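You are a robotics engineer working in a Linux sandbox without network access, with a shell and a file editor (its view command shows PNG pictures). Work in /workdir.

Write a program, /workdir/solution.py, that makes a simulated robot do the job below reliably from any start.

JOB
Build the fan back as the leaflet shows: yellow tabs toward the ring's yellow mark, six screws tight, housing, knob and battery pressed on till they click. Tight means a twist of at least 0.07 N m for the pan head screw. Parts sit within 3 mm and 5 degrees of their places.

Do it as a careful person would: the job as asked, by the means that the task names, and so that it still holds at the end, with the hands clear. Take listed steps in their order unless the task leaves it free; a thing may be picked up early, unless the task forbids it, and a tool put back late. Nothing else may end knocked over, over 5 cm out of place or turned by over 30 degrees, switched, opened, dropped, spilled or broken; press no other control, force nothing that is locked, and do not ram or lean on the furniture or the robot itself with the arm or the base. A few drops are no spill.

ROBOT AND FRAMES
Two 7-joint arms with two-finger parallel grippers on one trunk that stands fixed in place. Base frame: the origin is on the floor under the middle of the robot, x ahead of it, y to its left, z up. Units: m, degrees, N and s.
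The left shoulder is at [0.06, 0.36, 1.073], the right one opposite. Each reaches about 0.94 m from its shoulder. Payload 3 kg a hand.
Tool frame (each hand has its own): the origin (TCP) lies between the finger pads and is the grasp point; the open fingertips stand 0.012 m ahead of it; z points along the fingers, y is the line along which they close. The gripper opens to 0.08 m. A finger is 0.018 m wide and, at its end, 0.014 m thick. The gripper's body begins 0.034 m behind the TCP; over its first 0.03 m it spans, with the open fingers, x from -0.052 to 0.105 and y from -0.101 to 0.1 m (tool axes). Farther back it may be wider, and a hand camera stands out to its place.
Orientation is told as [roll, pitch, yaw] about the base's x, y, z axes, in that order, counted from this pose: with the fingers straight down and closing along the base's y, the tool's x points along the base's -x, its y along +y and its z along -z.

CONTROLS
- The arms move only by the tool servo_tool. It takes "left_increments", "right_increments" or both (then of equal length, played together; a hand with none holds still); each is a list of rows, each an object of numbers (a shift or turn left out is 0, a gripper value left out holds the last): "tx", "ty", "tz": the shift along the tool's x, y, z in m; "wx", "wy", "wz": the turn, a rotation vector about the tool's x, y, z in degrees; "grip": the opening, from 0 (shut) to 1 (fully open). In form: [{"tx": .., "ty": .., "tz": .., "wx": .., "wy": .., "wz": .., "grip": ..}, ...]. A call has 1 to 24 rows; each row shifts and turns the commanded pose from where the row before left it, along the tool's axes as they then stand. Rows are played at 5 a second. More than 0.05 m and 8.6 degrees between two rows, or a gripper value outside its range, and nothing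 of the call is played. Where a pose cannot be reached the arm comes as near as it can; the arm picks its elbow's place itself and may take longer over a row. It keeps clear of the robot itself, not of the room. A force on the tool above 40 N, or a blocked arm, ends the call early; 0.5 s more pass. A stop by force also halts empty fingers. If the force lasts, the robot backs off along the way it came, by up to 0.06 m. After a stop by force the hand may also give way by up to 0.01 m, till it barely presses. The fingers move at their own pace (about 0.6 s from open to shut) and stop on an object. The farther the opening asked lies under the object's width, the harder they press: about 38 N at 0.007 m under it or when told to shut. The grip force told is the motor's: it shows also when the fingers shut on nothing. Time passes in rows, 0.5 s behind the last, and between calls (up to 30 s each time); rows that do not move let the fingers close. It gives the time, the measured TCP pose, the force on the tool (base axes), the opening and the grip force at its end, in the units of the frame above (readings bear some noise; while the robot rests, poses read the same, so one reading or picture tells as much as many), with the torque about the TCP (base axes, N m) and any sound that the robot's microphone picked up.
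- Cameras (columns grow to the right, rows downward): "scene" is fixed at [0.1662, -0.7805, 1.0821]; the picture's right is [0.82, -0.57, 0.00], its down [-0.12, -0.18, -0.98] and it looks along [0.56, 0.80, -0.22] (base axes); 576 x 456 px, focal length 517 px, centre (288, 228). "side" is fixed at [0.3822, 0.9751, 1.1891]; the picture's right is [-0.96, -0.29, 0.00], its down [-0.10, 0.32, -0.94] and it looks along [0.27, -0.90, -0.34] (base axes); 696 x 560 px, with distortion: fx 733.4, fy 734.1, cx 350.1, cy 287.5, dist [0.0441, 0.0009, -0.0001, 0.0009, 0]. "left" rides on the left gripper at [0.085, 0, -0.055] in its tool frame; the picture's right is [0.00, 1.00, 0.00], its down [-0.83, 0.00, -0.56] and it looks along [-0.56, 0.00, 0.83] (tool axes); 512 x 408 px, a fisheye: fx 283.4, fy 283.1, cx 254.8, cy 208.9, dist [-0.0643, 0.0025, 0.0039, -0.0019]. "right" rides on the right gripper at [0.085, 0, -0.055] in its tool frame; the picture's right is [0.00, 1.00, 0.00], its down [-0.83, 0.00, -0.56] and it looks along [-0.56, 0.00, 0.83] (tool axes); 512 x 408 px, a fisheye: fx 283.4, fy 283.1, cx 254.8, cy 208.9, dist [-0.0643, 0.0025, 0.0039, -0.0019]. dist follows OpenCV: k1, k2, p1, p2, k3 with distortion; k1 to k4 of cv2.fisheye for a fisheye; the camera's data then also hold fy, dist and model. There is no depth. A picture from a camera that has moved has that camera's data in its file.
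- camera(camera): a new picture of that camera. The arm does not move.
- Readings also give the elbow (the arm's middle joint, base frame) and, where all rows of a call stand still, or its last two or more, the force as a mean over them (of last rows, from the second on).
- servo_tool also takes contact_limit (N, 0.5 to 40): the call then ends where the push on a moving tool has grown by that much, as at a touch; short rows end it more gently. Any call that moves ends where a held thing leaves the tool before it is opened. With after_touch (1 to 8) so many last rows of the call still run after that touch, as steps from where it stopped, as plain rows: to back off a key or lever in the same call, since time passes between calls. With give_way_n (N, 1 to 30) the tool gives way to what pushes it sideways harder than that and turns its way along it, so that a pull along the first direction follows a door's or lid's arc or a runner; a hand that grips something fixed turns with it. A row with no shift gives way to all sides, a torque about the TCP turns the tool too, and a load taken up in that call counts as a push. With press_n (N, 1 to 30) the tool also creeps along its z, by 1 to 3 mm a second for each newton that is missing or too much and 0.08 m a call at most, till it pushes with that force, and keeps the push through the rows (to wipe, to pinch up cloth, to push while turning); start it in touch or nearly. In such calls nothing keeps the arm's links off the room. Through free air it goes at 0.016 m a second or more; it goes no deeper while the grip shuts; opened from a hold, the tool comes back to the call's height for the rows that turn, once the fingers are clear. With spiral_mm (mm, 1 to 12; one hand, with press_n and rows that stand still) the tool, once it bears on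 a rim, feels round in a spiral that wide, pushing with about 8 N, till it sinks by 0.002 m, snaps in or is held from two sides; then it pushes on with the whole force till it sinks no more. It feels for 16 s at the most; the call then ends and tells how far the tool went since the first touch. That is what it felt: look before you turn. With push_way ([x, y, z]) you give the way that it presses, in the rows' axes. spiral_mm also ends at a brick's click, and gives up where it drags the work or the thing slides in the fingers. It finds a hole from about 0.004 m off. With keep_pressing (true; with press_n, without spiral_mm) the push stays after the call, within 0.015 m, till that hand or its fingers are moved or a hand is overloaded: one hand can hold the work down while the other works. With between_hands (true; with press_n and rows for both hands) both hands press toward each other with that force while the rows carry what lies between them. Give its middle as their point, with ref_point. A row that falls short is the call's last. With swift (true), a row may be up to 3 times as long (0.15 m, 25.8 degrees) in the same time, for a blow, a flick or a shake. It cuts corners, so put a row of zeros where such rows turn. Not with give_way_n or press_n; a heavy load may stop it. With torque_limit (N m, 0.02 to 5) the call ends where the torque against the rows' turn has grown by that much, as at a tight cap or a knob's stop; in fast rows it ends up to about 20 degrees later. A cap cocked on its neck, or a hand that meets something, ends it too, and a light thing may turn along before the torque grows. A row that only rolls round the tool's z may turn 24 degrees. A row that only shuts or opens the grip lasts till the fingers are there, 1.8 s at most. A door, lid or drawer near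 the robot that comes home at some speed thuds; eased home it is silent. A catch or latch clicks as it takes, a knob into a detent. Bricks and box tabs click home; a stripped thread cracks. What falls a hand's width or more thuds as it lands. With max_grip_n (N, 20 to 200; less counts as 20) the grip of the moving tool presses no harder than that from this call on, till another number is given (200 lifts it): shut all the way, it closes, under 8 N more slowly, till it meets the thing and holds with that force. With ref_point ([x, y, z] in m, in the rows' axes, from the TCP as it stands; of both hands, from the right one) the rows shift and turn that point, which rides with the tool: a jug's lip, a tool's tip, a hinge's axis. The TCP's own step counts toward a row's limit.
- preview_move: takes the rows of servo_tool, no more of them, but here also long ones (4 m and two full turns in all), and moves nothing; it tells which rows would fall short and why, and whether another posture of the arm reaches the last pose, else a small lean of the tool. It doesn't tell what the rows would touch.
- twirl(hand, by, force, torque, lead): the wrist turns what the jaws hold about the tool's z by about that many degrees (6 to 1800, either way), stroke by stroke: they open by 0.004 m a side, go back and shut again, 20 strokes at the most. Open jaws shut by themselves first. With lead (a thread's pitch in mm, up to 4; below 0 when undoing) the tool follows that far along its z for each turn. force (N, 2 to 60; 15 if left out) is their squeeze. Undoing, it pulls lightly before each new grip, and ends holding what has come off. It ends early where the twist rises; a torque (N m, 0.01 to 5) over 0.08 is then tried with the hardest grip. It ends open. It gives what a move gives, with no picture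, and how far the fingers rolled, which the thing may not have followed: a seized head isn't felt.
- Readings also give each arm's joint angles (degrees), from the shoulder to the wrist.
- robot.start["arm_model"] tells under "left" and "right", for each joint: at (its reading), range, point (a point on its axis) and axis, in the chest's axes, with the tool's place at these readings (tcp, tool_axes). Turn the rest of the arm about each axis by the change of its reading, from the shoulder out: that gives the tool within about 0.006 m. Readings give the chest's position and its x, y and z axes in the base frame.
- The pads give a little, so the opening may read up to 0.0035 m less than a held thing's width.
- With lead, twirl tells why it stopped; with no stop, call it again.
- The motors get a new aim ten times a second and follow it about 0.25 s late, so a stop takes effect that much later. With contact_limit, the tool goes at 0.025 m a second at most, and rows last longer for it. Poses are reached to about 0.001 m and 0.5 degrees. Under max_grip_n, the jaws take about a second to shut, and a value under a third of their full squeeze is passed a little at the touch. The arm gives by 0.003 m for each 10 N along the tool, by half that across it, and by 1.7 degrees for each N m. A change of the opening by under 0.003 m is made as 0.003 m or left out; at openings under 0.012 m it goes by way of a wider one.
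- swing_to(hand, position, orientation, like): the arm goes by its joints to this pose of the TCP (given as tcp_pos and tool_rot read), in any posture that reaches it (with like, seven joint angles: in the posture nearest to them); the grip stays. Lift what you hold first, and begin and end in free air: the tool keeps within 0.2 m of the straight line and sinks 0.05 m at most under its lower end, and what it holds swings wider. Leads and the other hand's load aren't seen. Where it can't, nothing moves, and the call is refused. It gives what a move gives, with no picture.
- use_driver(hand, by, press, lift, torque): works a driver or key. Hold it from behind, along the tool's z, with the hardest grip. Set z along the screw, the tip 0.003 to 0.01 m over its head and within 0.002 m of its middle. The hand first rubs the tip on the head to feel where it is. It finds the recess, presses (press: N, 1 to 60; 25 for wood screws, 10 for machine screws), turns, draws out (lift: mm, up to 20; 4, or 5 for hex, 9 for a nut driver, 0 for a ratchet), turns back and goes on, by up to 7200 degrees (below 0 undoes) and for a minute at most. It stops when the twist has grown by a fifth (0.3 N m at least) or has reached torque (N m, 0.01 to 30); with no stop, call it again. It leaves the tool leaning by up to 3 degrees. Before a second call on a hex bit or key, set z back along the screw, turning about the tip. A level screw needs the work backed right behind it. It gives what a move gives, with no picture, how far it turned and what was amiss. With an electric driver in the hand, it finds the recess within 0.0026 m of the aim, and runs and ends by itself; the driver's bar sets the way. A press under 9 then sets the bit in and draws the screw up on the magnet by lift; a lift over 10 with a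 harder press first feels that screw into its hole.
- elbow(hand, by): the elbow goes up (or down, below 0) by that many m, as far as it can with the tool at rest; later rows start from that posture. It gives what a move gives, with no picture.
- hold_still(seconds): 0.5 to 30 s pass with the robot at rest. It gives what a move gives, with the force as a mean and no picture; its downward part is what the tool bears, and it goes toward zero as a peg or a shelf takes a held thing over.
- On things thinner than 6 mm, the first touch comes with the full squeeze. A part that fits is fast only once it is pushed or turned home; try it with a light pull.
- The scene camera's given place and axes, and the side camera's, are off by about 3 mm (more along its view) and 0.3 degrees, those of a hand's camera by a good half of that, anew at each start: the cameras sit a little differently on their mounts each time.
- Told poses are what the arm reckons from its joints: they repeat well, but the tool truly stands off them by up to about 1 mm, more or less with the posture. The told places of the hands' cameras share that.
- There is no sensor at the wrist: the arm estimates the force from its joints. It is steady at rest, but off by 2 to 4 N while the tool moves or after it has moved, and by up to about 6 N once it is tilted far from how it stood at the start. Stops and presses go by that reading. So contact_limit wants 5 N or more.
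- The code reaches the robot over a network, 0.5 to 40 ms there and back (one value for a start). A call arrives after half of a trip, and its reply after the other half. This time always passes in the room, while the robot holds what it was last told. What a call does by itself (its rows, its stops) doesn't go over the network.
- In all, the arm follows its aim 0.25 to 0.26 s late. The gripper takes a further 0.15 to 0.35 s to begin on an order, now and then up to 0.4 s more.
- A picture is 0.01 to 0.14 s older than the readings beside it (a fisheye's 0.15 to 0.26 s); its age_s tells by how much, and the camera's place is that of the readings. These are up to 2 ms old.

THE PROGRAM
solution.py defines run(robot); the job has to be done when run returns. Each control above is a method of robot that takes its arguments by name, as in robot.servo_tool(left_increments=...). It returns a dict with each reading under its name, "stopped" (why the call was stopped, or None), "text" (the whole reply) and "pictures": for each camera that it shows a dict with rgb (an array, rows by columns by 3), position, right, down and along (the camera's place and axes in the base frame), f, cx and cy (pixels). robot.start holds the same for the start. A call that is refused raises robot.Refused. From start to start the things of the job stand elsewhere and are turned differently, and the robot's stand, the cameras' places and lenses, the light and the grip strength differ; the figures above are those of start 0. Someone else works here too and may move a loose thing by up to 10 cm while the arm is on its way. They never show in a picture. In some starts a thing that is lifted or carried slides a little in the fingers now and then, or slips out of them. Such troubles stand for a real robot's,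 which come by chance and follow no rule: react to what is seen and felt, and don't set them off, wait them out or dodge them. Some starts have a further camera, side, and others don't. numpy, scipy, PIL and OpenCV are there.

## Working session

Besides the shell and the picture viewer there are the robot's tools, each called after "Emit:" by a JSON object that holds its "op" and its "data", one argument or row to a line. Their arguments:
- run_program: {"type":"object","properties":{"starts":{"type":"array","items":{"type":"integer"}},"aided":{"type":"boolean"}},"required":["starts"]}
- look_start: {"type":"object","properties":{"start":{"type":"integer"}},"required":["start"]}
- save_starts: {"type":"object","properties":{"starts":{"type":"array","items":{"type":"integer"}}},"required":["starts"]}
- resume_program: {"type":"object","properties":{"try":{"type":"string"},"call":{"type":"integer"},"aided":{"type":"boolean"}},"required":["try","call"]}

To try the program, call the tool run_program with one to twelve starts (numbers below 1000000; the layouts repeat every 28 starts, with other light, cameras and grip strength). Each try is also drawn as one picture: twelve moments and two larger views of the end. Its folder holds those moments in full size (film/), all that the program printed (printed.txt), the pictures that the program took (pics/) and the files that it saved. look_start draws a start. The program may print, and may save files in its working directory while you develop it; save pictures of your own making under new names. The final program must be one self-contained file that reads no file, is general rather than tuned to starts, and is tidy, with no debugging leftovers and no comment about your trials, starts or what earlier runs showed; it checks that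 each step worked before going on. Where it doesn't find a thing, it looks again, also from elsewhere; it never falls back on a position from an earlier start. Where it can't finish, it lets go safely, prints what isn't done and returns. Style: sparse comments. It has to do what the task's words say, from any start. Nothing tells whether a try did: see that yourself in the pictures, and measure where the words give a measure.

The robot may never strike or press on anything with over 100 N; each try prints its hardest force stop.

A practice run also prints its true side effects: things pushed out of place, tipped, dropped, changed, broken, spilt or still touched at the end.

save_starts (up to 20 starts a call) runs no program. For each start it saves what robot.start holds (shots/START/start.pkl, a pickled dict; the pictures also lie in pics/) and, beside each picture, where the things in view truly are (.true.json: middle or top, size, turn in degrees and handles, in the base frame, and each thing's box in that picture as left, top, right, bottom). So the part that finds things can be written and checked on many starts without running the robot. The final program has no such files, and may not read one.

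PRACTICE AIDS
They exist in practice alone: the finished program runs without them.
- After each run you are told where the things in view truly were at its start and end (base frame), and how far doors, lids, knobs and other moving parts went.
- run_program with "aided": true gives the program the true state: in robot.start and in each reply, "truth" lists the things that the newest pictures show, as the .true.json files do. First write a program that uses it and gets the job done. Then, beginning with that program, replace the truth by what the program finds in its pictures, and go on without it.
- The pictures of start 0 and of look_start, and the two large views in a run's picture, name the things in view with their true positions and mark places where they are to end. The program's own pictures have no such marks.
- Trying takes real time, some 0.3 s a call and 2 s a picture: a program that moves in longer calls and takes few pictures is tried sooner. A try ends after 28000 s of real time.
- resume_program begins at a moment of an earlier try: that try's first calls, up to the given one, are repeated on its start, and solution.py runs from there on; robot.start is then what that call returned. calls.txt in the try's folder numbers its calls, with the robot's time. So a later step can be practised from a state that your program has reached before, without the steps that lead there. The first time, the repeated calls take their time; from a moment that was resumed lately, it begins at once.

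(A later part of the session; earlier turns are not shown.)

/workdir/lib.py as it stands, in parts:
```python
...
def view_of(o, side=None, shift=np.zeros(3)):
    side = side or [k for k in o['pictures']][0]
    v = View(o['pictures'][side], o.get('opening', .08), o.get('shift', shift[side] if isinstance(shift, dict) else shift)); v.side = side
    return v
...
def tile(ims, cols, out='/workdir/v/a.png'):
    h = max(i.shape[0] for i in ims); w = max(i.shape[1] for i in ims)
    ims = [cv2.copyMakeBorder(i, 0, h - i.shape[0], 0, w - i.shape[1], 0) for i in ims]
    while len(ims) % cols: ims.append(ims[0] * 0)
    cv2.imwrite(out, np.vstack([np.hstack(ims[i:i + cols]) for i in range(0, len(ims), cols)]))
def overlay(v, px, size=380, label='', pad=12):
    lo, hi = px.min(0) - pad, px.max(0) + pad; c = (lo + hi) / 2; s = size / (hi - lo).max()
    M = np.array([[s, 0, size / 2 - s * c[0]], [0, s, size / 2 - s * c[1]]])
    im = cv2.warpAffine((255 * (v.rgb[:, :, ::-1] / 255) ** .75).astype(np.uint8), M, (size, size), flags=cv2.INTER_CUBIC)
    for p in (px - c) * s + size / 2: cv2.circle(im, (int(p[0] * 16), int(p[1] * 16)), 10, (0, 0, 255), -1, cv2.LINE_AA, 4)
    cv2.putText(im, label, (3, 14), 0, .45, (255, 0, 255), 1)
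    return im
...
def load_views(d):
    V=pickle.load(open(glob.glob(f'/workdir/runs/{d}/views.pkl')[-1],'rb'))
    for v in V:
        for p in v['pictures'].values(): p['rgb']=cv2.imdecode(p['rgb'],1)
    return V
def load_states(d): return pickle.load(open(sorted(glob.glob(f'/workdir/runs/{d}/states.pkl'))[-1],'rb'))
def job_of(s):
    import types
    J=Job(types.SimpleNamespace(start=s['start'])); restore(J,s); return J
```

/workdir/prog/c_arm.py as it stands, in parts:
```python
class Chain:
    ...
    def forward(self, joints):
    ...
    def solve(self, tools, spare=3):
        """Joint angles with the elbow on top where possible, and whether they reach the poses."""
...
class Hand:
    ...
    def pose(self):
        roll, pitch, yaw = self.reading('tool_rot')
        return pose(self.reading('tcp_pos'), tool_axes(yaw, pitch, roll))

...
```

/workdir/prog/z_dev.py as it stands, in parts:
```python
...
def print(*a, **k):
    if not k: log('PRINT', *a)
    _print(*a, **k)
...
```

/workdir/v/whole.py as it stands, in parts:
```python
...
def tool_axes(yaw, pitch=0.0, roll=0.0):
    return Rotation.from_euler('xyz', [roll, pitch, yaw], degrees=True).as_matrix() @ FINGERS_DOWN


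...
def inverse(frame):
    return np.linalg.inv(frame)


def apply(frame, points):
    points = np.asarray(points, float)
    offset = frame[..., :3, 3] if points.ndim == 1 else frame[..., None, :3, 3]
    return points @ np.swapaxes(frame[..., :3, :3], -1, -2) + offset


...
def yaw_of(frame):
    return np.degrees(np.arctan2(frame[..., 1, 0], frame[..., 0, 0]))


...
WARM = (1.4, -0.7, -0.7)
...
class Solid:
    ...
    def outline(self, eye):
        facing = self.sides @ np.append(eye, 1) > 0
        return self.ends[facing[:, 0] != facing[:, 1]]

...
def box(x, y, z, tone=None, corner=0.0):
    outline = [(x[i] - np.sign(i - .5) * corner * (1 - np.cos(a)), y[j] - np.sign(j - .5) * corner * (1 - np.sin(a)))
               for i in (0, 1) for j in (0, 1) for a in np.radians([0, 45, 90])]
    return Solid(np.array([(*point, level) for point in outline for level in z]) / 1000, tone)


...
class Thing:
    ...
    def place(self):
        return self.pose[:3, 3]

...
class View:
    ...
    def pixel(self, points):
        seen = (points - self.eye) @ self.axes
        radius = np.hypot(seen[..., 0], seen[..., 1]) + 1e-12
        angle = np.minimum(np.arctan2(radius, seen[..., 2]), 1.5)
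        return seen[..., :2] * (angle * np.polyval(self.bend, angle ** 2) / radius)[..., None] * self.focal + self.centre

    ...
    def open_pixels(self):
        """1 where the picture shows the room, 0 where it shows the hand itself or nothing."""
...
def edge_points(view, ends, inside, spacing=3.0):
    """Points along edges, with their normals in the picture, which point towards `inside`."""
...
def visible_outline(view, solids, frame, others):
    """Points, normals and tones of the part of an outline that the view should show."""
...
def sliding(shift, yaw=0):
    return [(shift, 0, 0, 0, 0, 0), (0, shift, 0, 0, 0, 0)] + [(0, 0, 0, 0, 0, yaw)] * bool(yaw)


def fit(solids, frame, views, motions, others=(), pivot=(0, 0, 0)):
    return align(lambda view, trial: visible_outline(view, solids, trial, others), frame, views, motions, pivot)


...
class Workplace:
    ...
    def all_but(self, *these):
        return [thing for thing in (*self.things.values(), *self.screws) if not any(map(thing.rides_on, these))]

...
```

```bash
cd /workdir && grep -v "find \|spots" runs/022_start2/log.txt | cut -c1-210 | head -120
```

```text
0 0 STEP find_ring ()
27 30 STEP survey ()
61 84 STEP stand_screw_ahead ()
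61 84  plan lying screw [410.7, -110.7, 751.8] left 0.6 direct [  -0.   45. -158.]
67 126   see screw v15 0.54 [-0.1, 2.7, 0.0] 2.5 err [0.5, -0.3, 0.5] yaw 0.0 tilt 79 [0.54, 0.44, 0.4]
67 126 PRINT stand_screw_ahead: the screw is not where it was
99 170 STEP stand_screw_ahead ()
99 170  plan lying screw [462.8, -183.1, 751.8] right 0.0 direct [  0.  45. 145.]
103 200   see screw v24 0.94 [1.5, 2.6, 0.0] 3.0 err [-0.8, -0.1, 0.5] yaw 0.0 tilt 79 [0.94, 0.79, 0.72]
113 210   gripped w 7.8 z -0.0 err [-0.3, -0.1, 0.4] yaw 0.0 tilt 79
118 220   brought [-0.1, 0.0, 5.5] F [-2.0, -0.0, 5.0] w 7.8 err [0.1, -0.1, -0.0] yaw 0.0 tilt 0 [ -0. -34. 180.]
119 222   sunk [0.2, 0.1, 3.3] F [-2.0, -0.0, 6.0] w 7.8 err [-0.2, -0.2, 0.2] yaw 0.0 tilt 0 
120 231    ! stopped in row 5 (right hand): it sank and bears again, or is held from two sides
120 231   felt [-2.8, 0.5, -0.7] F [0.0, 1.0, 2.0] w 7.8 err [-0.1, 0.3, 0.2] yaw 0.0 tilt 3 
121 231   sunk [-2.8, 0.6, -0.7] F [-1.0, 1.0, 5.0] w 7.8 err [-0.1, 0.2, 0.2] yaw 0.0 tilt 3 
127 237   see screw v25 0.57 [-1.1, 1.8, 0.0] 0.0 err [-1.0, -0.9, 0.0] yaw 0.0 tilt 0 
127 237 STEP stand_screw_ahead ()
127 237  plan lying screw [642.0, -159.5, 751.8] right 2.5 detour [   0.    0. -175.]
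131 243   see screw v26 0.95 [-1.7, 1.6, 0.0] 4.3 err [0.3, -1.2, -0.5] yaw 0.0 tilt 80 [0.95, 0.81, 0.61]
140 254   gripped w 17.1 z 0.1 err [-4.3, -0.9, -0.6] yaw 0.0 tilt 80
145 262   brought [-0.2, -0.1, 3.9] F [-2.0, -0.0, 1.0] w 17.1 err [-3.0, 3.4, -0.4] yaw 0.0 tilt 80 [  0.   0. 120.]
146 264   sunk [0.5, 0.3, 0.1] F [-2.0, -1.0, 1.0] w 17.1 err [-2.7, 3.0, -0.6] yaw 0.0 tilt 80 
148 266  plan lying screw [497.6, -170.9, 751.8] right 0.8 direct [  0.  45. 120.]
153 273   see screw v27 0.94 [-12.8, 6.2, 0.0] -80.6 err [-0.7, 0.1, -0.5] yaw 0.0 tilt 80 [0.94, 0.8, 0.72]
153 273  plan lying screw [617.8, -215.0, 751.8] right 3.2 detour [  0.  15. 128.]
157 278   see screw v28 0.93 [-1.3, 2.3, 0.0] 0.9 err [-1.2, -0.7, -0.5] yaw 0.0 tilt 80 [0.93, 0.8, 0.56]
167 289   gripped w 7.2 z 0.8 err [5.3, -5.5, -0.3] yaw 0.0 tilt 84
171 297   brought [-0.2, 0.2, 4.1] F [-2.0, -1.0, 0.0] w 7.5 err [-4.0, -6.6, -0.6] yaw 0.0 tilt 84 [-0. 15. 60.]
172 299   sunk [-0.2, 0.5, 0.8] F [-1.0, -2.0, -0.0] w 7.5 err [-3.0, -6.9, -0.3] yaw 0.0 tilt 84 
174 301  plan lying screw [592.6, -400.9, 751.8] right 0.0 direct [   0.   45. -120.]
178 310   see screw v29 0.96 [-5.3, -4.3, 0.0] -27.6 err [0.2, -0.1, -0.5] yaw 0.0 tilt 80 [0.96, 0.82, 0.71]
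178 310  plan lying screw [484.8, -164.7, 751.8] right 0.8 detour [ 0.  0. 39.]
181 317   see screw v30 0.95 [0.8, -0.0, 0.0] -0.1 err [-1.4, 0.1, -0.5] yaw 0.0 tilt 80 [0.95, 0.76, 0.71]
190 328   gripped w 7.8 z 0.2 err [-1.5, -0.3, 0.3] yaw 0.0 tilt 82
195 337   brought [-0.0, 0.2, 4.1] F [0.0, 0.0, -1.0] w 7.8 err [-0.1, -0.9, 0.4] yaw 0.0 tilt 82 [  0.   0. 120.]
196 339   sunk [0.5, 0.2, 0.0] F [1.0, -1.0, 0.0] w 7.8 err [0.3, -0.9, 0.5] yaw 0.0 tilt 82 
198 341  plan lying screw [497.6, -170.9, 751.8] right 0.8 direct [  0.  45. 120.]
203 348   see screw v31 0.93 [0.3, -1.1, 0.0] -4.1 err [-0.0, 0.0, -0.5] yaw 0.0 tilt 80 [0.93, 0.75, 0.78]
211 359   gripped w 7.8 z 0.1 err [-0.3, -1.3, 0.4] yaw 0.0 tilt 82
213 363   drift [ 51. -12. -47. -10.  78.  25. -56.]
218 372   brought [0.3, 0.0, 6.0] F [0.0, -1.0, 0.0] w 7.8 err [1.7, 4.9, 2.5] yaw 0.0 tilt 46 [  0. -34.  60.]
219 374   sunk [0.6, 0.1, 0.0] F [-0.0, -0.0, 1.0] w 7.8 err [1.4, 4.8, 2.5] yaw 0.0 tilt 46 
220 375   sunk [0.7, -0.1, -0.8] F [-0.0, -0.0, 1.0] w 7.8 err [1.3, 5.0, 2.3] yaw 0.0 tilt 46 
226 381   see screw v32 0.72 [-1.8, 0.5, 0.0] 0.0 err [2.8, 6.4, 2.0] yaw 0.0 tilt 82 
226 381 STEP stand_screw_ahead ()
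226 381  plan lying screw [658.8, -332.9, 751.8] right 3.8 detour [  0. -24.  32.]
231 389   see screw v33 0.97 [-0.8, 1.1, 0.0] 6.9 err [-2.4, 0.5, 0.5] yaw 0.0 tilt 79 [0.97, 0.81, 0.58]
233 392    ! stopped in row 3 (right hand): the force on the tool passed its limit at 40 N (the readings are from after the stop)
233 392 PRINT stand_screw_ahead: stopped in row 3 (right hand): the force on the tool passed its limit at 40 N (the readings are from after the stop); the commanded pose is now the measured one
235 394 STEP stand_screw_ahead ()
235 394  plan lying screw [658.0, -331.8, 751.8] right 3.8 detour [  0. -24.  39.]
238 397   see screw v34 0.96 [0.4, 0.0, 0.0] -0.8 err [-2.6, 0.5, 0.5] yaw 0.0 tilt 79 [0.96, 0.8, 0.59]
248 411    ! stopped in row 1 (right hand): the force on the tool passed its limit at 40 N (the readings are from after the stop)
248 411 PRINT stand_screw_ahead: stopped in row 1 (right hand): the force on the tool passed its limit at 40 N (the readings are from after the stop); the commanded pose is now the measured one
250 413 STEP stand_screw_ahead ()
250 413  plan lying screw [658.4, -331.7, 751.8] right 3.8 detour [ -0. -24.  38.]
254 419   see screw v35 0.96 [7.2, -6.4, 0.0] -57.6 err [-0.8, 0.9, -0.5] yaw 0.0 tilt 80 [0.96, 0.8, 0.95]
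254 419  plan lying screw [784.3, -51.1, 751.8] left 7.7 detour [  0.  15. 174.]
260 433   see screw v36 0.94 [-2.6, -0.6, 0.0] 4.3 err [0.2, 0.1, 0.5] yaw 0.0 tilt 79 [0.94, 0.84, 0.64]
269 444   gripped w 7.8 z 0.1 err [7.7, -0.4, 0.4] yaw 0.0 tilt 79
274 453   brought [0.1, 0.1, 4.0] F [-1.0, -1.0, -1.0] w 7.8 err [-3.3, 6.1, 0.5] yaw 0.0 tilt 79 [ -0.  15. -60.]
275 455   sunk [0.3, -0.7, -0.1] F [-2.0, 1.0, 2.0] w 7.8 err [-3.5, 6.9, -0.4] yaw 0.0 tilt 79 
277 457  plan lying screw [497.6, -170.9, 751.8] right 2.2 direct [  0.  45. 120.]
284 473   see screw v37 0.95 [-2.1, 6.3, 0.0] 4.1 err [-0.5, -0.7, -0.5] yaw 0.0 tilt 80 [0.95, 0.81, 0.73]
293 484   gripped w 7.5 z -0.2 err [-0.8, 0.2, 0.7] yaw 0.0 tilt 80
295 488   drift [ 56. -15. -53.  -7.  59.  22. -39.]
298 494   brought [-0.1, -0.5, 5.7] F [0.0, -3.0, 3.0] w 7.5 err [-1.0, -0.7, -0.2] yaw 0.0 tilt 3 [  0. -34.  80.]
299 496   sunk [-0.1, -0.3, 3.5] F [-0.0, -3.0, 2.0] w 7.5 err [-1.0, -0.9, 0.0] yaw 0.0 tilt 3 
300 504    ! stopped in row 5 (right hand): it sank and bears again, or is held from two sides
300 504   felt [-1.9, -0.7, -0.8] F [-1.0, -4.0, 2.0] w 7.8 err [-0.1, 0.7, 0.3] yaw 0.0 tilt 8 
301 504   sunk [-1.9, -0.7, -0.8] F [-1.0, -5.0, 2.0] w 7.8 err [-0.1, 0.7, 0.3] yaw 0.0 tilt 8 
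307 510   see screw v38 0.67 [0.2, 2.7, 0.0] 0.0 err [-2.3, -1.8, 0.0] yaw 0.0 tilt 0 
307 510 STEP stand_screw_ahead ()
307 510  plan lying screw [665.5, -338.1, 751.8] right 3.0 detour [  0. -24.  41.]
311 516   see screw v39 0.96 [0.3, 0.0, 0.0] 0.1 err [-1.1, 0.9, -0.5] yaw 0.0 tilt 80 [0.96, 0.8, 0.96]
320 530   gripped w 7.8 z 0.4 err [-1.2, 0.8, 0.0] yaw 0.0 tilt 79
326 537   brought [0.1, 0.0, 4.0] F [0.0, -2.0, 1.0] w 7.8 err [-1.3, 0.5, -0.5] yaw 0.0 tilt 79 [ -0. -24.  60.]
327 539   sunk [0.2, -0.4, 0.1] F [1.0, -2.0, 2.0] w 7.8 err [-1.4, 0.9, -0.6] yaw 0.0 tilt 79 
329 541  plan lying screw [642.6, -365.9, 751.8] right 1.6 direct [   0.   45. -120.]
335 552   see screw v40 0.96 [-1.4, -0.2, 0.0] 3.0 err [-0.2, 1.0, -0.5] yaw 0.0 tilt 80 [0.96, 0.79, 0.71]
345 563   gripped w 7.8 z 0.1 err [-0.1, -0.2, -0.6] yaw 0.0 tilt 80
347 569   drift [-22.  -3.  30.   2.  38.   2. -41.]
353 576   brought [-0.1, -0.4, 5.8] F [-1.0, -3.0, -0.0] w 7.8 err [-0.9, 0.2, -0.3] yaw 0.0 tilt 2 [ -0. -34.  21.]
354 578   sunk [0.1, -0.3, 4.1] F [-1.0, -3.0, -1.0] w 7.8 err [-0.1, 0.1, -0.6] yaw 0.0 tilt 2 
355 585    ! stopped in row 5 (right hand): it sank and bears again, or is held from two sides
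355 585   felt [-2.4, 0.3, -0.7] F [0.0, -2.0, -1.0] w 7.8 err [0.4, 0.5, -0.8] yaw 0.0 tilt 4 
356 586   sunk [-2.3, 0.4, -0.6] F [1.0, -2.0, 1.0] w 7.8 err [0.3, 0.5, -0.9] yaw 0.0 tilt 4 
362 592   see screw v41 0.72 [0.9, 0.7, 0.0] 0.0 err [-2.9, 0.1, 0.0] yaw 0.0 tilt 0 
362 592 STEP stand_screw_ahead ()
362 592  plan lying screw [587.3, -405.2, 751.8] right 2.4 detour [ 0.  0. 32.]
366 598   see screw v42 0.96 [1.1, -0.4, 0.0] 0.4 err [-0.9, 0.4, -0.5] yaw 0.0 tilt 80 [0.96, 0.81, 0.94]
374 609   gripped w 7.8 z 0.1 err [-0.5, 0.0, 0.4] yaw 0.0 tilt 82
380 618   brought [-0.5, -0.0, 3.9] F [1.0, -1.0, 1.0] w 7.8 err [-1.0, 0.8, 0.6] yaw 0.0 tilt 82 [-0.  0. 90.]
381 619   sunk [-0.0, -0.1, -0.0] F [1.0, -1.0, 1.0] w 7.8 err [-0.5, 0.9, 0.5] yaw 0.0 tilt 82 
383 621  plan lying screw [592.6, -400.9, 751.8] right 2.4 direct [  0.  45. -90.]
388 631   see screw v43 0.97 [-0.6, -0.0, 0.0] 0.1 err [-0.0, 0.8, -0.5] yaw 0.0 tilt 80 [0.97, 0.83, 0.71]
395 640   gripped w 7.8 z -0.0 err [0.1, 0.6, 0.5] yaw 0.0 tilt 81
403 657   brought [-0.3, -0.3, 5.9] F [-1.0, -0.0, 3.0] w 7.8 err [0.2, 0.2, -0.4] yaw 0.0 tilt 2 [   0.  -34. -160.]
404 659   sunk [0.1, -0.0, 4.2] F [-1.0, -0.0, 2.0] w 7.8 err [-0.2, -0.1, -0.7] yaw 0.0 tilt 2 
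405 668    ! stopped in row 5 (right hand): it sank and bears again, or is held from two sides
405 668   felt [-1.6, 0.3, -0.6] F [-1.0, -0.0, 3.0] w 7.8 err [-0.5, 0.6, -0.9] yaw 0.0 tilt 1 
406 669   sunk [-1.5, 0.4, -0.6] F [-2.0, -1.0, 6.0] w 7.8 err [-0.6, 0.5, -0.9] yaw 0.0 tilt 1 
412 675   see screw v44 0.64 [-1.0, 1.7, 0.0] 0.0 err [-1.0, -0.8, 0.0] yaw 0.0 tilt 0 
412 675 STEP stand_screw_ahead ()
412 675  plan inverted screw [470.8, 233.3, 780.0] right 1.9 detour [  0. -20.  -0.]
414 682   drift [-39. -12.  46.   0. -50.   0.  29.]
418 685   see screw v45 0.82 [-1.3, -1.8, 0.0] 0.0 err [90.5, -336.4, 0.0] yaw 0.0 tilt 0 [0.8, 0.77, 0.82]
426 698   gripped w 9.0 z 0.3 err [77.2, -337.0, -3.9] yaw 0.0 tilt 0
427 700    ! stopped in row 3 (right hand): the force on the tool passed its limit at 44 N (the readings are from after the stop)
427 700 PRINT stand_screw_ahead: stopped in row 3 (right hand): the force on the tool passed its limit at 44 N (the readings are from after the stop); the commanded pose is now the measured one
428 701    ! stopped in row 3 (right hand): the force on the tool passed its limit at 56 N (the readings are from after the stop)
428 701 PRINT stand_screw_ahead: stopped in row 3 (right hand): the force on the tool passed its limit at 56 N (the readings are from after the stop); the commanded pose is now the measured one
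429 702    ! stopped in row 3 (right hand): the force on the tool passed its limit at 56 N (the readings are from after the stop)
429 702 PRINT stand_screw_ahead: stopped in row 3 (right hand): the force on the tool passed its limit at 56 N (the readings are from after the stop); the commanded pose is now the measured one
430 703    ! stopped in row 3 (right hand): the force on the tool passed its limit at 67 N (the readings are from after the stop)
430 703 PRINT stand_screw_ahead: stopped in row 3 (right hand): the force on the tool passed its limit at 67 N (the readings are from after the stop); the commanded pose is now the measured one
431 704    ! stopped in row 3 (right hand): the force on the tool passed its limit at 65 N (the readings are from after the stop)
431 704 PRINT stand_screw_ahead: stopped in row 3 (right hand): the force on the tool passed its limit at 65 N (the readings are from after the stop); the commanded pose is now the measured one
432 705    ! stopped in row 3 (right hand): the force on the tool passed its limit at 64 N (the readings are from after the stop)
432 705 PRINT stand_screw_ahead: stopped in row 3 (right hand): the force on the tool passed its limit at 64 N (the readings are from after the stop); the commanded pose is now the measured one
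```

```bash
cd /workdir && grep -v "find \|spots" runs/022_start14/log.txt | sed 's/(the readings are from after the stop)//; s/; the commanded pose is now the measured one//; s/yaw 0.0 //' | cut -c1-170 | head -90
```

```text
0 0 STEP find_ring ()
27 29 STEP survey ()
61 82 STEP stand_screw_ahead ()
61 82  plan lying screw [392.4, -179.0, 751.8] right 2.4 direct [-0. 45. 39.]
65 114   see screw v15 0.93 [-0.7, -1.8, 0.0] 3.3 err [-0.3, 0.8, 0.5] tilt 79 [0.93, 0.79, 0.72]
74 125   gripped w 7.8 z -0.1 err [-0.1, -0.3, 0.6] tilt 79
76 130   drift [ 68. -21. -60.  -8.  74.  27. -51.]
79 138   brought [-0.1, 0.3, 5.9] F [1.0, -1.0, 2.0] w 7.8 err [-0.6, 4.0, 3.6] tilt 41 [ -0. -34.  80.]
80 140   sunk [-0.0, -0.1, 0.4] F [1.0, -0.0, 4.0] w 7.8 err [-0.7, 4.4, 3.1] tilt 41 
81 140   sunk [0.1, 0.1, -1.0] F [1.0, -0.0, 4.0] w 7.8 err [-0.8, 4.2, 3.5] tilt 41 
87 147   see screw v16 0.58 [-1.0, 1.6, 0.0] 0.0 err [1.3, 1.8, 2.0] tilt 80 
87 147 STEP stand_screw_ahead ()
87 147  plan lying screw [595.3, -129.3, 751.8] right 5.3 detour [ 0. 15. 98.]
92 155   see screw v17 0.62 [-0.3, 1.1, 0.0] 1.0 err [-0.8, -1.0, -0.5] tilt 80 [0.62, 0.45, 0.43]
92 155  plan lying screw [595.0, -128.2, 751.8] left 5.5 detour [  0. -12. -81.]
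99 170   see screw v18 0.61 [-1.7, -1.3, 0.0] -1.1 err [0.7, 0.2, -0.5] tilt 80 [0.61, 0.45, 0.35]
107 183   gripped w 2.6 z -0.1 err [-1.9, 13.7, 0.6] tilt 79
107 183 PRINT stand_screw_ahead: the grasp on the screw failed
109 185 STEP stand_screw_ahead ()
109 185  plan lying screw [593.4, -129.5, 751.8] left 5.9 detour [  0. -12. -82.]
113 191   see screw v19 0.55 [3.0, 22.8, 0.0] 38.6 err [-4.5, -13.1, -0.5] tilt 80 [0.55, 0.52, 0.48]
113 191 PRINT stand_screw_ahead: the screw is not where it was
146 234 STEP stand_screw_ahead ()
146 234  plan lying screw [479.9, -257.3, 751.8] right 3.0 detour [ 0. 15. 58.]
150 261   see screw v28 0.92 [0.6, -1.0, 0.0] 2.9 err [-0.0, -0.2, 0.5] tilt 79 [0.92, 0.79, 0.55]
157 270   gripped w 7.8 z 0.6 err [2.1, 0.3, -0.1] tilt 79
161 279   brought [0.2, 0.2, 4.0] F [1.0, 0.0, 2.0] w 7.8 err [-0.9, 1.7, -0.6] tilt 79 [  0.  15. 150.]
162 280   sunk [0.1, 0.7, 0.5] F [1.0, -1.0, 5.0] w 7.8 err [-0.8, 2.2, -0.1] tilt 79 
164 282  plan lying screw [446.3, -175.4, 751.8] right 0.8 direct [  0.  45. 150.]
169 288   see screw v29 0.95 [0.4, 5.5, 0.0] 17.8 err [-0.1, -1.1, -0.5] tilt 80 [0.95, 0.81, 0.74]
169 288  plan lying screw [446.7, -169.8, 751.8] right 2.0 detour [   0.    0. -147.]
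173 295   see screw v30 0.91 [-1.2, -0.1, 0.0] -0.6 err [1.1, -1.1, -0.5] tilt 80 [0.91, 0.72, 0.57]
181 306   gripped w 7.8 z 0.2 err [1.0, -1.6, 0.3] tilt 79
186 315   brought [0.4, 0.1, 4.1] F [1.0, 0.0, 3.0] w 7.8 err [-1.2, -1.4, 0.4] tilt 80 [  0.   0. 120.]
187 317   sunk [0.8, 0.4, 0.2] F [0.0, -0.0, 2.0] w 7.8 err [-0.7, -0.6, 0.3] tilt 80 
189 319  plan lying screw [406.3, -185.4, 751.8] right 0.8 direct [  0.  45. 120.]
194 326   see screw v31 0.95 [-0.4, -0.3, 0.0] -22.2 err [-0.7, -1.1, -0.5] tilt 80 [0.95, 0.81, 0.75]
194 326  plan lying screw [405.9, -185.7, 751.8] right 0.1 detour [ 0. 15. 98.]
197 332   see screw v32 0.94 [0.4, 0.1, 0.0] 1.8 err [-0.8, -1.1, -0.5] tilt 80 [0.94, 0.74, 0.71]
206 343   gripped w 7.8 z -0.3 err [0.4, -1.0, 0.8] tilt 82
211 350   brought [-0.3, 0.4, 4.1] F [2.0, 0.0, 1.0] w 7.8 err [1.7, -0.4, 0.4] tilt 82 [  0.  15. 150.]
212 351   sunk [0.3, -0.0, -0.1] F [1.0, 1.0, 2.0] w 7.8 err [1.1, -1.0, 0.6] tilt 82 
214 353  plan lying screw [406.3, -185.4, 751.8] right 0.0 direct [  0.  45. 150.]
218 358   see screw v33 0.94 [1.7, 0.0, 0.0] 3.2 err [0.9, -0.7, -0.5] tilt 80 [0.94, 0.8, 0.72]
226 368   gripped w 7.8 z -0.1 err [0.8, -0.5, 0.6] tilt 81
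228 376    ! right hand out of reach, approached as far as the arm can: row 17 (row 17: joint 2, 7 at its end (1 is at the shoulder); short by 0.005 m and 6.0 degrees)
228 376 PRINT stand_screw_ahead: the right arm fell short
230 382   drift [ 64. -42. -75.   5.  55. -48. -21.]
231 384    ! stopped (right hand): the force on the tool passed its limit at 59 N 
231 384 PRINT stand_screw_ahead: stopped (right hand): the force on the tool passed its limit at 59 N 
233 390   drift [ 60. -15. -56.   1.  38.  -4. -28.]
236 395   brought [0.4, 0.2, 3.8] F [1.0, -1.0, 0.0] w 7.8 err [0.3, 0.2, 0.6] tilt 55 [ 0. 20.  0.]
237 397   sunk [0.8, 0.2, -3.6] F [2.0, -1.0, -0.0] w 7.8 err [-0.1, 0.2, 0.0] tilt 62 
239 399 STEP stand_screw_ahead ()
239 399  plan lying screw [446.3, -175.4, 751.8] right 2.0 detour [   0.    0. -150.]
245 412   see screw v34 0.94 [-10.8, 0.7, 0.0] 178.0 err [0.7, -0.0, -0.5] tilt 80 [0.94, 0.8, 0.65]
245 412  plan lying screw [435.5, -174.7, 751.8] right 0.8 detour [-0. 15. 13.]
251 424   see screw v35 0.91 [1.4, -1.5, 0.0] 4.0 err [-0.7, 0.9, -0.5] tilt 80 [0.91, 0.77, 0.63]
263 437   gripped w 7.8 z -0.2 err [-0.5, 1.0, 0.7] tilt 79
269 447   brought [-0.3, 0.4, 3.9] F [2.0, 1.0, 2.0] w 7.8 err [-0.3, -1.5, -0.4] tilt 79 [  0.  15. 150.]
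270 448   sunk [-0.2, 0.7, -0.2] F [1.0, -0.0, 3.0] w 7.8 err [-0.5, -1.8, 0.7] tilt 79 
272 451  plan lying screw [406.3, -185.4, 751.8] right 0.0 direct [  0.  45. 150.]
276 456   see screw v36 0.95 [-2.6, -2.4, 0.0] -14.8 err [0.6, -0.5, -0.5] tilt 80 [0.95, 0.81, 0.72]
283 465   gripped w 7.8 z -0.3 err [0.6, -0.6, 0.7] tilt 81
285 470   drift [ 59. -13. -58.  -4.  30.  20. -18.]
289 477   brought [0.1, -0.4, 6.2] F [1.0, -0.0, 2.0] w 7.8 err [0.1, -0.2, -0.7] tilt 3 [  0. -34.  80.]
290 479   sunk [0.2, -0.4, 4.1] F [1.0, 0.0, 2.0] w 7.8 err [-0.0, -0.2, -0.6] tilt 3 
291 482    ! stopped in row 5 (right hand): it sank and bears again, or is held from two sides
291 482   felt [-0.4, 1.2, -0.9] F [0.0, 1.0, 3.0] w 7.8 err [-0.4, -0.8, -0.6] tilt 4 
292 483   sunk [-0.4, 1.2, -1.0] F [0.0, 1.0, 5.0] w 7.8 err [-0.4, -0.8, -0.5] tilt 4 
298 489   see screw v37 0.70 [0.1, 2.0, 0.0] 0.0 err [-0.9, -1.7, 0.0] tilt 0 
298 489 STEP stand_screw_ahead ()
298 489  plan lying screw [679.5, -138.8, 751.8] right 5.7 detour [  0.  15. 122.]
303 498   see screw v38 0.88 [-0.3, 0.9, 0.0] 1.7 err [0.1, -1.8, 0.5] tilt 79 [0.88, 0.75, 0.58]
310 508   gripped w 7.8 z 1.7 err [-2.3, -1.3, -1.2] tilt 79
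315 516   brought [-0.0, -0.3, 4.0] F [2.0, 1.0, 1.0] w 7.8 err [-1.6, -2.8, -1.5] tilt 79 [ -0.  15. 150.]
316 517   sunk [0.3, 0.1, 1.7] F [2.0, 1.0, 1.0] w 7.8 err [-1.9, -2.2, -1.2] tilt 79 
318 520  plan lying screw [446.3, -175.4, 751.8] right 1.1 direct [  0.  45. 150.]
323 525   see screw v39 0.95 [-3.1, -3.7, 0.0] -21.9 err [0.3, -0.9, -0.5] tilt 80 [0.95, 0.8, 0.74]
323 525  plan lying screw [443.1, -179.1, 751.8] right 0.8 detour [ -0.  15. 113.]
326 530   see screw v40 0.92 [-0.4, -0.0, 0.0] -4.4 err [0.1, -1.2, -0.5] tilt 80 [0.92, 0.75, 0.67]
334 539   gripped w 7.8 z -0.1 err [2.0, 0.0, 0.6] tilt 82
338 546   brought [0.1, -0.2, 3.9] F [2.0, 2.0, 1.0] w 7.8 err [1.3, 1.1, 0.6] tilt 82 [ -0.  15. 150.]
339 547   sunk [-0.0, -0.4, -0.2] F [2.0, 2.0, 1.0] w 7.8 err [1.4, 1.3, 0.7] tilt 82 
341 549  plan lying screw [406.3, -185.4, 751.8] right 0.2 direct [  0.  45. 150.]
345 554   see screw v41 0.92 [2.0, 2.7, 0.0] 11.9 err [0.1, -0.1, -0.5] tilt 80 [0.92, 0.84, 0.65]
353 564   gripped w 7.8 z -0.3 err [0.1, 0.1, -0.2] tilt 80
355 573    ! right hand out of reach, approached as far as the arm can: row 18 (row 18: joint 7 at its end (1 is at the shoulder); short by 0.003 m and 8.0 degrees)
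355 573 PRINT stand_screw_ahead: the right arm fell short
358 583   drift [ 82. -61. -79.   6.  80. -37. -54.]
```

View /workdir/runs/022_start2/film.png

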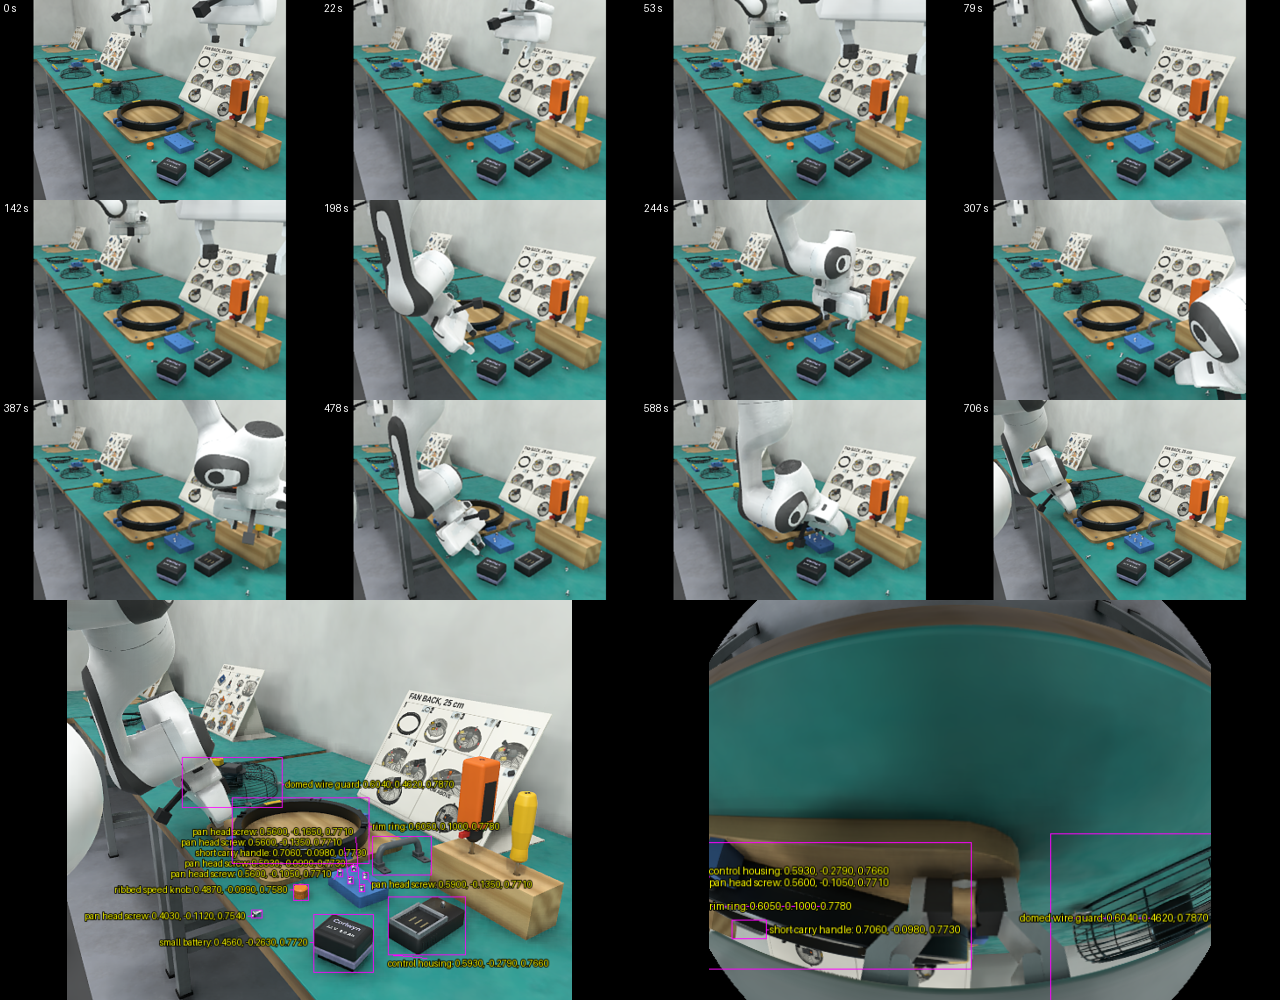

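```bash
cd /workdir; ls runs/022_start14; sed -n 226,236p runs/022_start14/calls.txt | cut -c1-400; ls runs/022_start14/pics | head -5; ls runs/022_start14/film
```

```text
calls.txt
film
film.png
log.txt
pics
printed.txt
solution.py
states.pkl
views.pkl
226 367.9 s servo_tool
227 369.0 s servo_tool
228 376.1 s servo_tool
229 377.2 s servo_tool
230 382.2 s servo_tool
231 383.9 s swing_to
232 385.0 s servo_tool
233 389.7 s servo_tool
234 392.1 s swing_to
235 393.6 s servo_tool
236 395.2 s servo_tool
000_left.json
000_left.png
000_right.json
000_right.png
000_scene.json
00_0s.png
01_23s.png
02_63s.png
03_113s.png
04_162s.png
05_203s.png
06_311s.png
07_390s.png
08_536s.png
09_668s.png
10_879s.png
11_948s.png
```

```bash
cd /workdir && cat > ev.py <<'E'
"""ev.py RUN view... : crops of update events with overlay"""
from lib import *
def crop(d,nums,size=320,pad=40):
    V=load_views(d); S=load_states(d); ims=[]
    for e in S['events']:
        if e['view'] in nums and e['what']=='update':
            J=job_of(e); t=J.all_but()[e['index']]; v=view_of(V[e['view']]); f=e['frame'] if e['frame'] is not None else t.pose
            p=visible_outline(v,t.solids,f,[])[0]
            if not len(p): p=apply(f,t.solids[0].points)
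            ims.append(overlay(v,v.pixel(p[::2]),size,'v%d %s %.2f'%(e['view'],v.side,e['score']),pad))
    return ims
if __name__=='__main__':
    ims=[]
    for a in sys.argv[1:]:
        d,n=a.split(':'); ims+=crop(d,[int(x) for x in n.split(',')])
    tile(ims,min(4,len(ims)))
E
python ev.py 022_start2:15,24,25,32,35,41,45 022_start14:17,18,19,16,37
```

```text
(no output)
```

View /workdir/v/a.png

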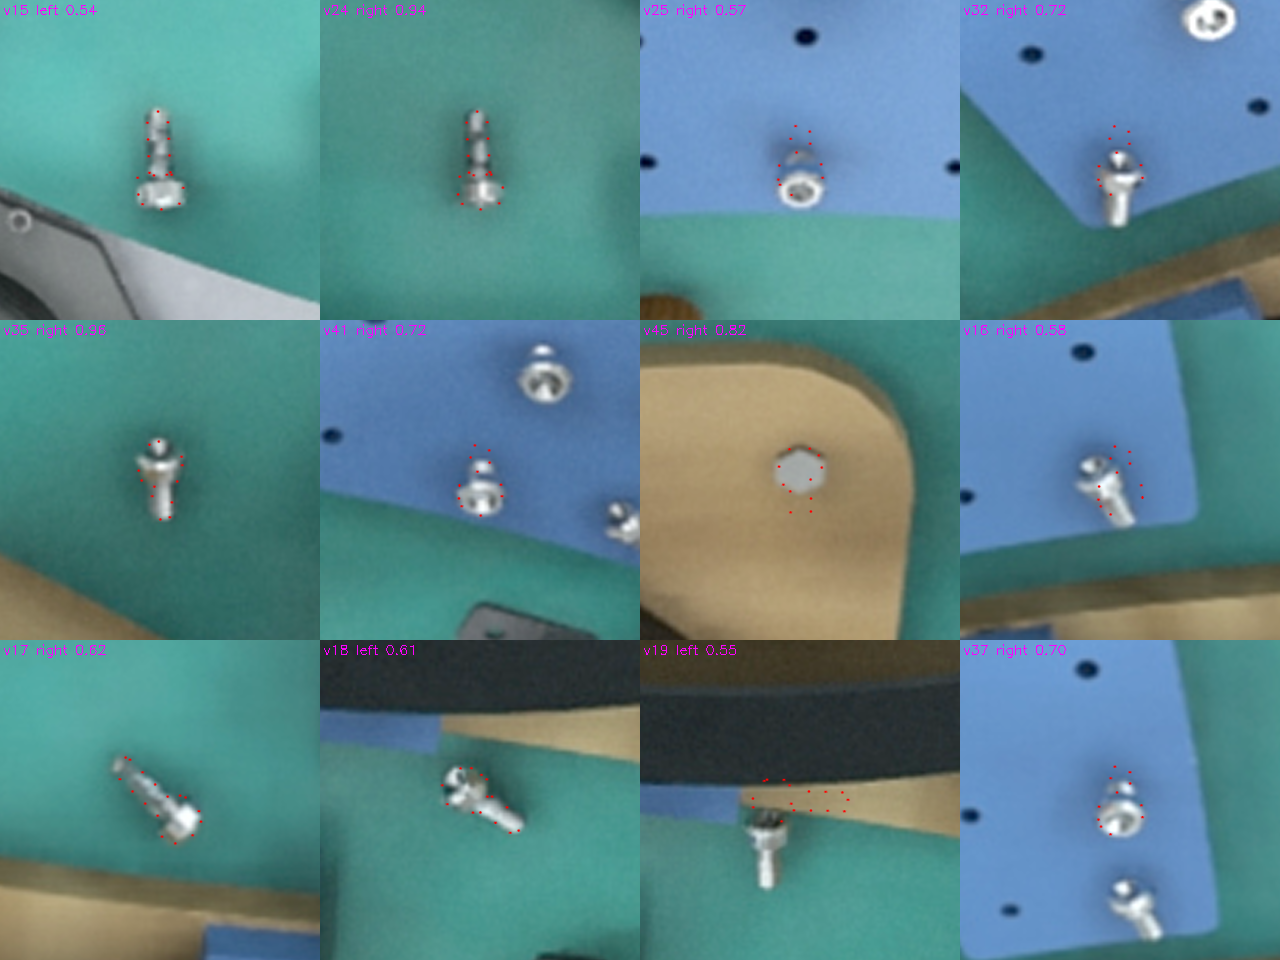

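```bash
cd /workdir
cat > t6.py <<'E'
from lib import *
S=load_states('022_start2'); J=job_of(S['states'][2]); c=J.hands['right'].chain
print('jig',J['jig'].place,yaw_of(J['jig'].pose),'block',J['block'].place,yaw_of(J['block'].pose),'stand',J['stand'].place,yaw_of(J['stand'].pose))
S2=load_states('022_start14'); J2=job_of(S2['states'][2]); print('jig',J2['jig'].place,yaw_of(J2['jig'].pose),'block',J2['block'].place,yaw_of(J2['block'].pose))
for name,p,yaw,d in [('twist',(.59,-.105),60,[51,-12,-47,-10,78,25,-56]),('ok',(.59,-.135),80,[56,-15,-53,-7,59,22,-39]),('twist',(.51,-.155),80,[68,-21,-60,-8,74,27,-51]),('ok',(.51,-.185),80,[59,-13,-58,-4,30,20,-18])]:
    T=pose((*p,.825),tool_axes(yaw,-34)); q=c.solve(T[None],0)[0][0]; Q=q-np.outer(np.linspace(0,1,9),d); F=c.forward(Q)[0]
    print(name,((F[4,:3,3]-T[:3,3])*1000).round())
V=load_views('022_start2'); V2=load_views('022_start14'); ims=[]
for W,n,K in((V,15,J),(V,45,J),(V2,17,J2),(V2,19,J2)):
    v=view_of(W[n]); im=v.rgb[:,:,::-1].astype(np.uint8).copy()
    cs,_=cv2.findContours(v.open_pixels.astype(np.uint8),cv2.RETR_LIST,cv2.CHAIN_APPROX_NONE); cv2.drawContours(im,cs,-1,(0,0,255),1)
    for s in K['jig'].solids:
        for p in v.pixel(edge_points(v,apply(K['jig'].pose,s.outline(apply(inverse(K['jig'].pose),v.eye))),K['jig'].place)[0]): cv2.circle(im,tuple(p.astype(int)),0,(255,0,255))
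    ims.append(cv2.resize(im,None,fx=1.3,fy=1.3))
tile(ims,2)
E
python t6.py
```

```text
jig [0.605805   0.09907841 0.75      ] -89.76097057673144 block [ 0.5770225  -0.13586448  0.75      ] 180.0 stand [ 0.73074343 -0.27508543  0.75      ] 0.21120294791717287
jig [0.55449304 0.04964417 0.75      ] -90.11965384401107 block [ 0.52574471 -0.18532234  0.75      ] -179.9443470492972
twist [-14. -34. -46.]
ok [-25. -23. -51.]
twist [-35. -39. -66.]
ok [-24. -10. -36.]
```

View /workdir/v/a.png

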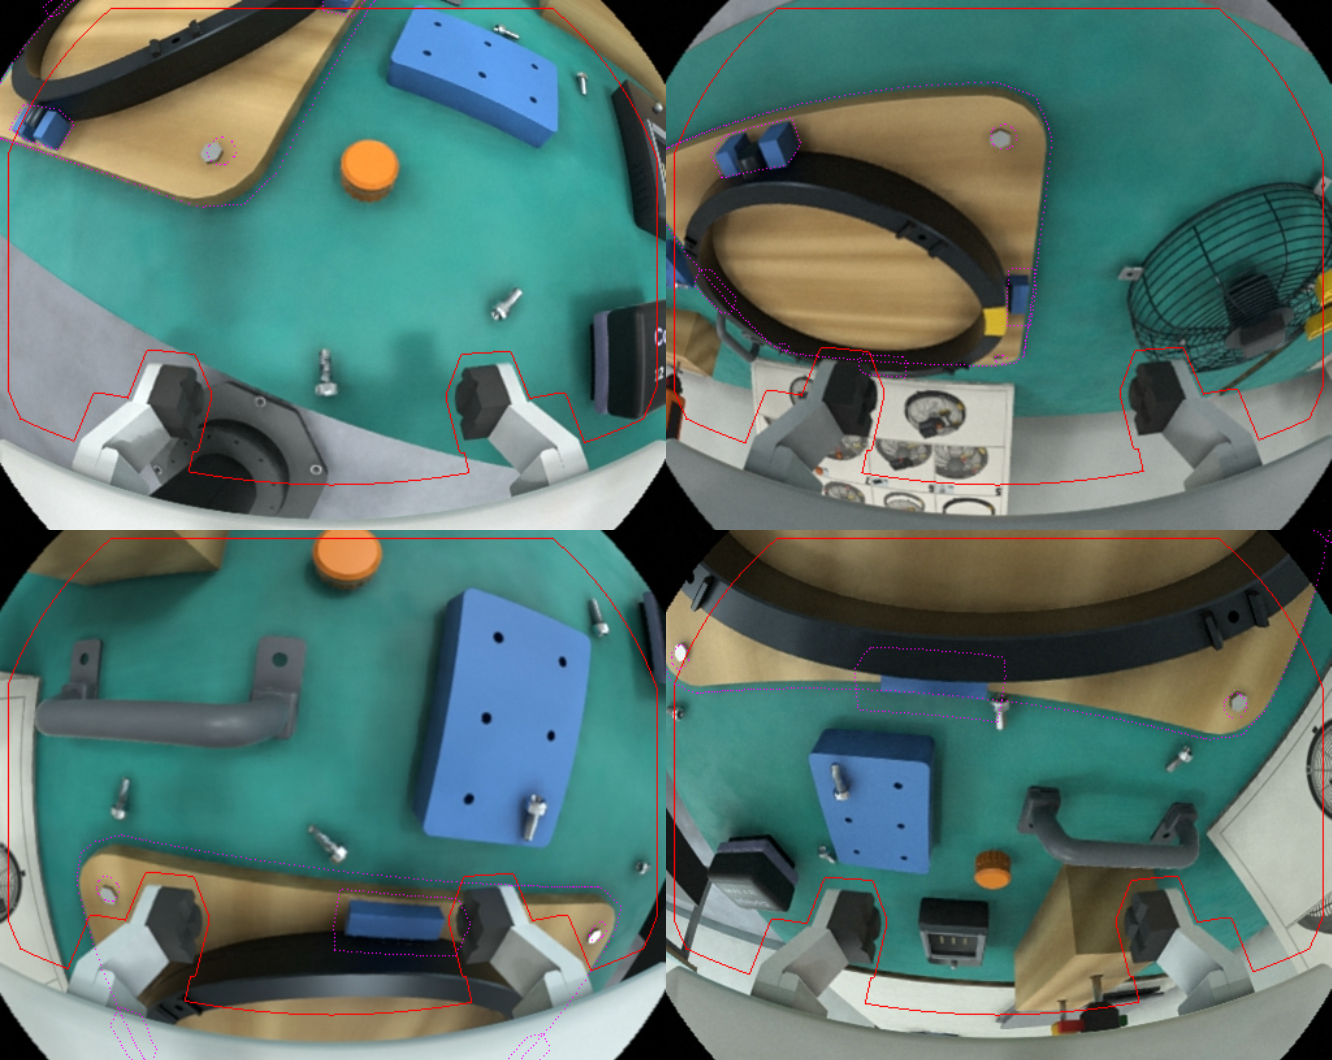

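```bash
cd /workdir && cat > t6.py <<'E'
from lib import *
for d in ('022_start2','022_start14','021_start9','021_start22'):
    S=load_states(d); J=job_of(S['states'][2]); V=[view_of(v) for v in load_views(d)[4:15]]; res=[]
    for h in (153,154.5,156,157.5):
        for c in (25,):
            sol=[box((-h,h),(-h,h),(0,12),WARM,c)]
            f,s=fit(sol,J['jig'].pose,V,sliding(.005,2),J.all_but(J['jig'],J['backdrop'])); res.append((round(s,3),h,c,((f-J['jig'].pose)[:2,3]*1000).round(1).tolist(),round(yaw_of(f),2)))
    print(d,J['jig'].place.round(4),[(float(r[0]),r[1]) for r in res],max(res)[3:])
E
python t6.py
```

```text
022_start2 [0.6058 0.0991 0.75  ] [(0.507, 153), (0.588, 154.5), (0.664, 156), (0.64, 157.5)] ([-1.2, 0.1], np.float64(-89.82))
022_start14 [0.5545 0.0496 0.75  ] [(0.525, 153), (0.609, 154.5), (0.66, 156), (0.639, 157.5)] ([1.4, 0.0], np.float64(-90.09))
021_start9 [ 0.7048 -0.0009  0.75  ] [(0.495, 153), (0.604, 154.5), (0.678, 156), (0.662, 157.5)] ([-1.1, -0.5], np.float64(-89.9))
021_start22 [ 0.7057 -0.0012  0.75  ] [(0.513, 153), (0.598, 154.5), (0.639, 156), (0.646, 157.5)] ([0.1, 1.8], np.float64(-90.13))
```

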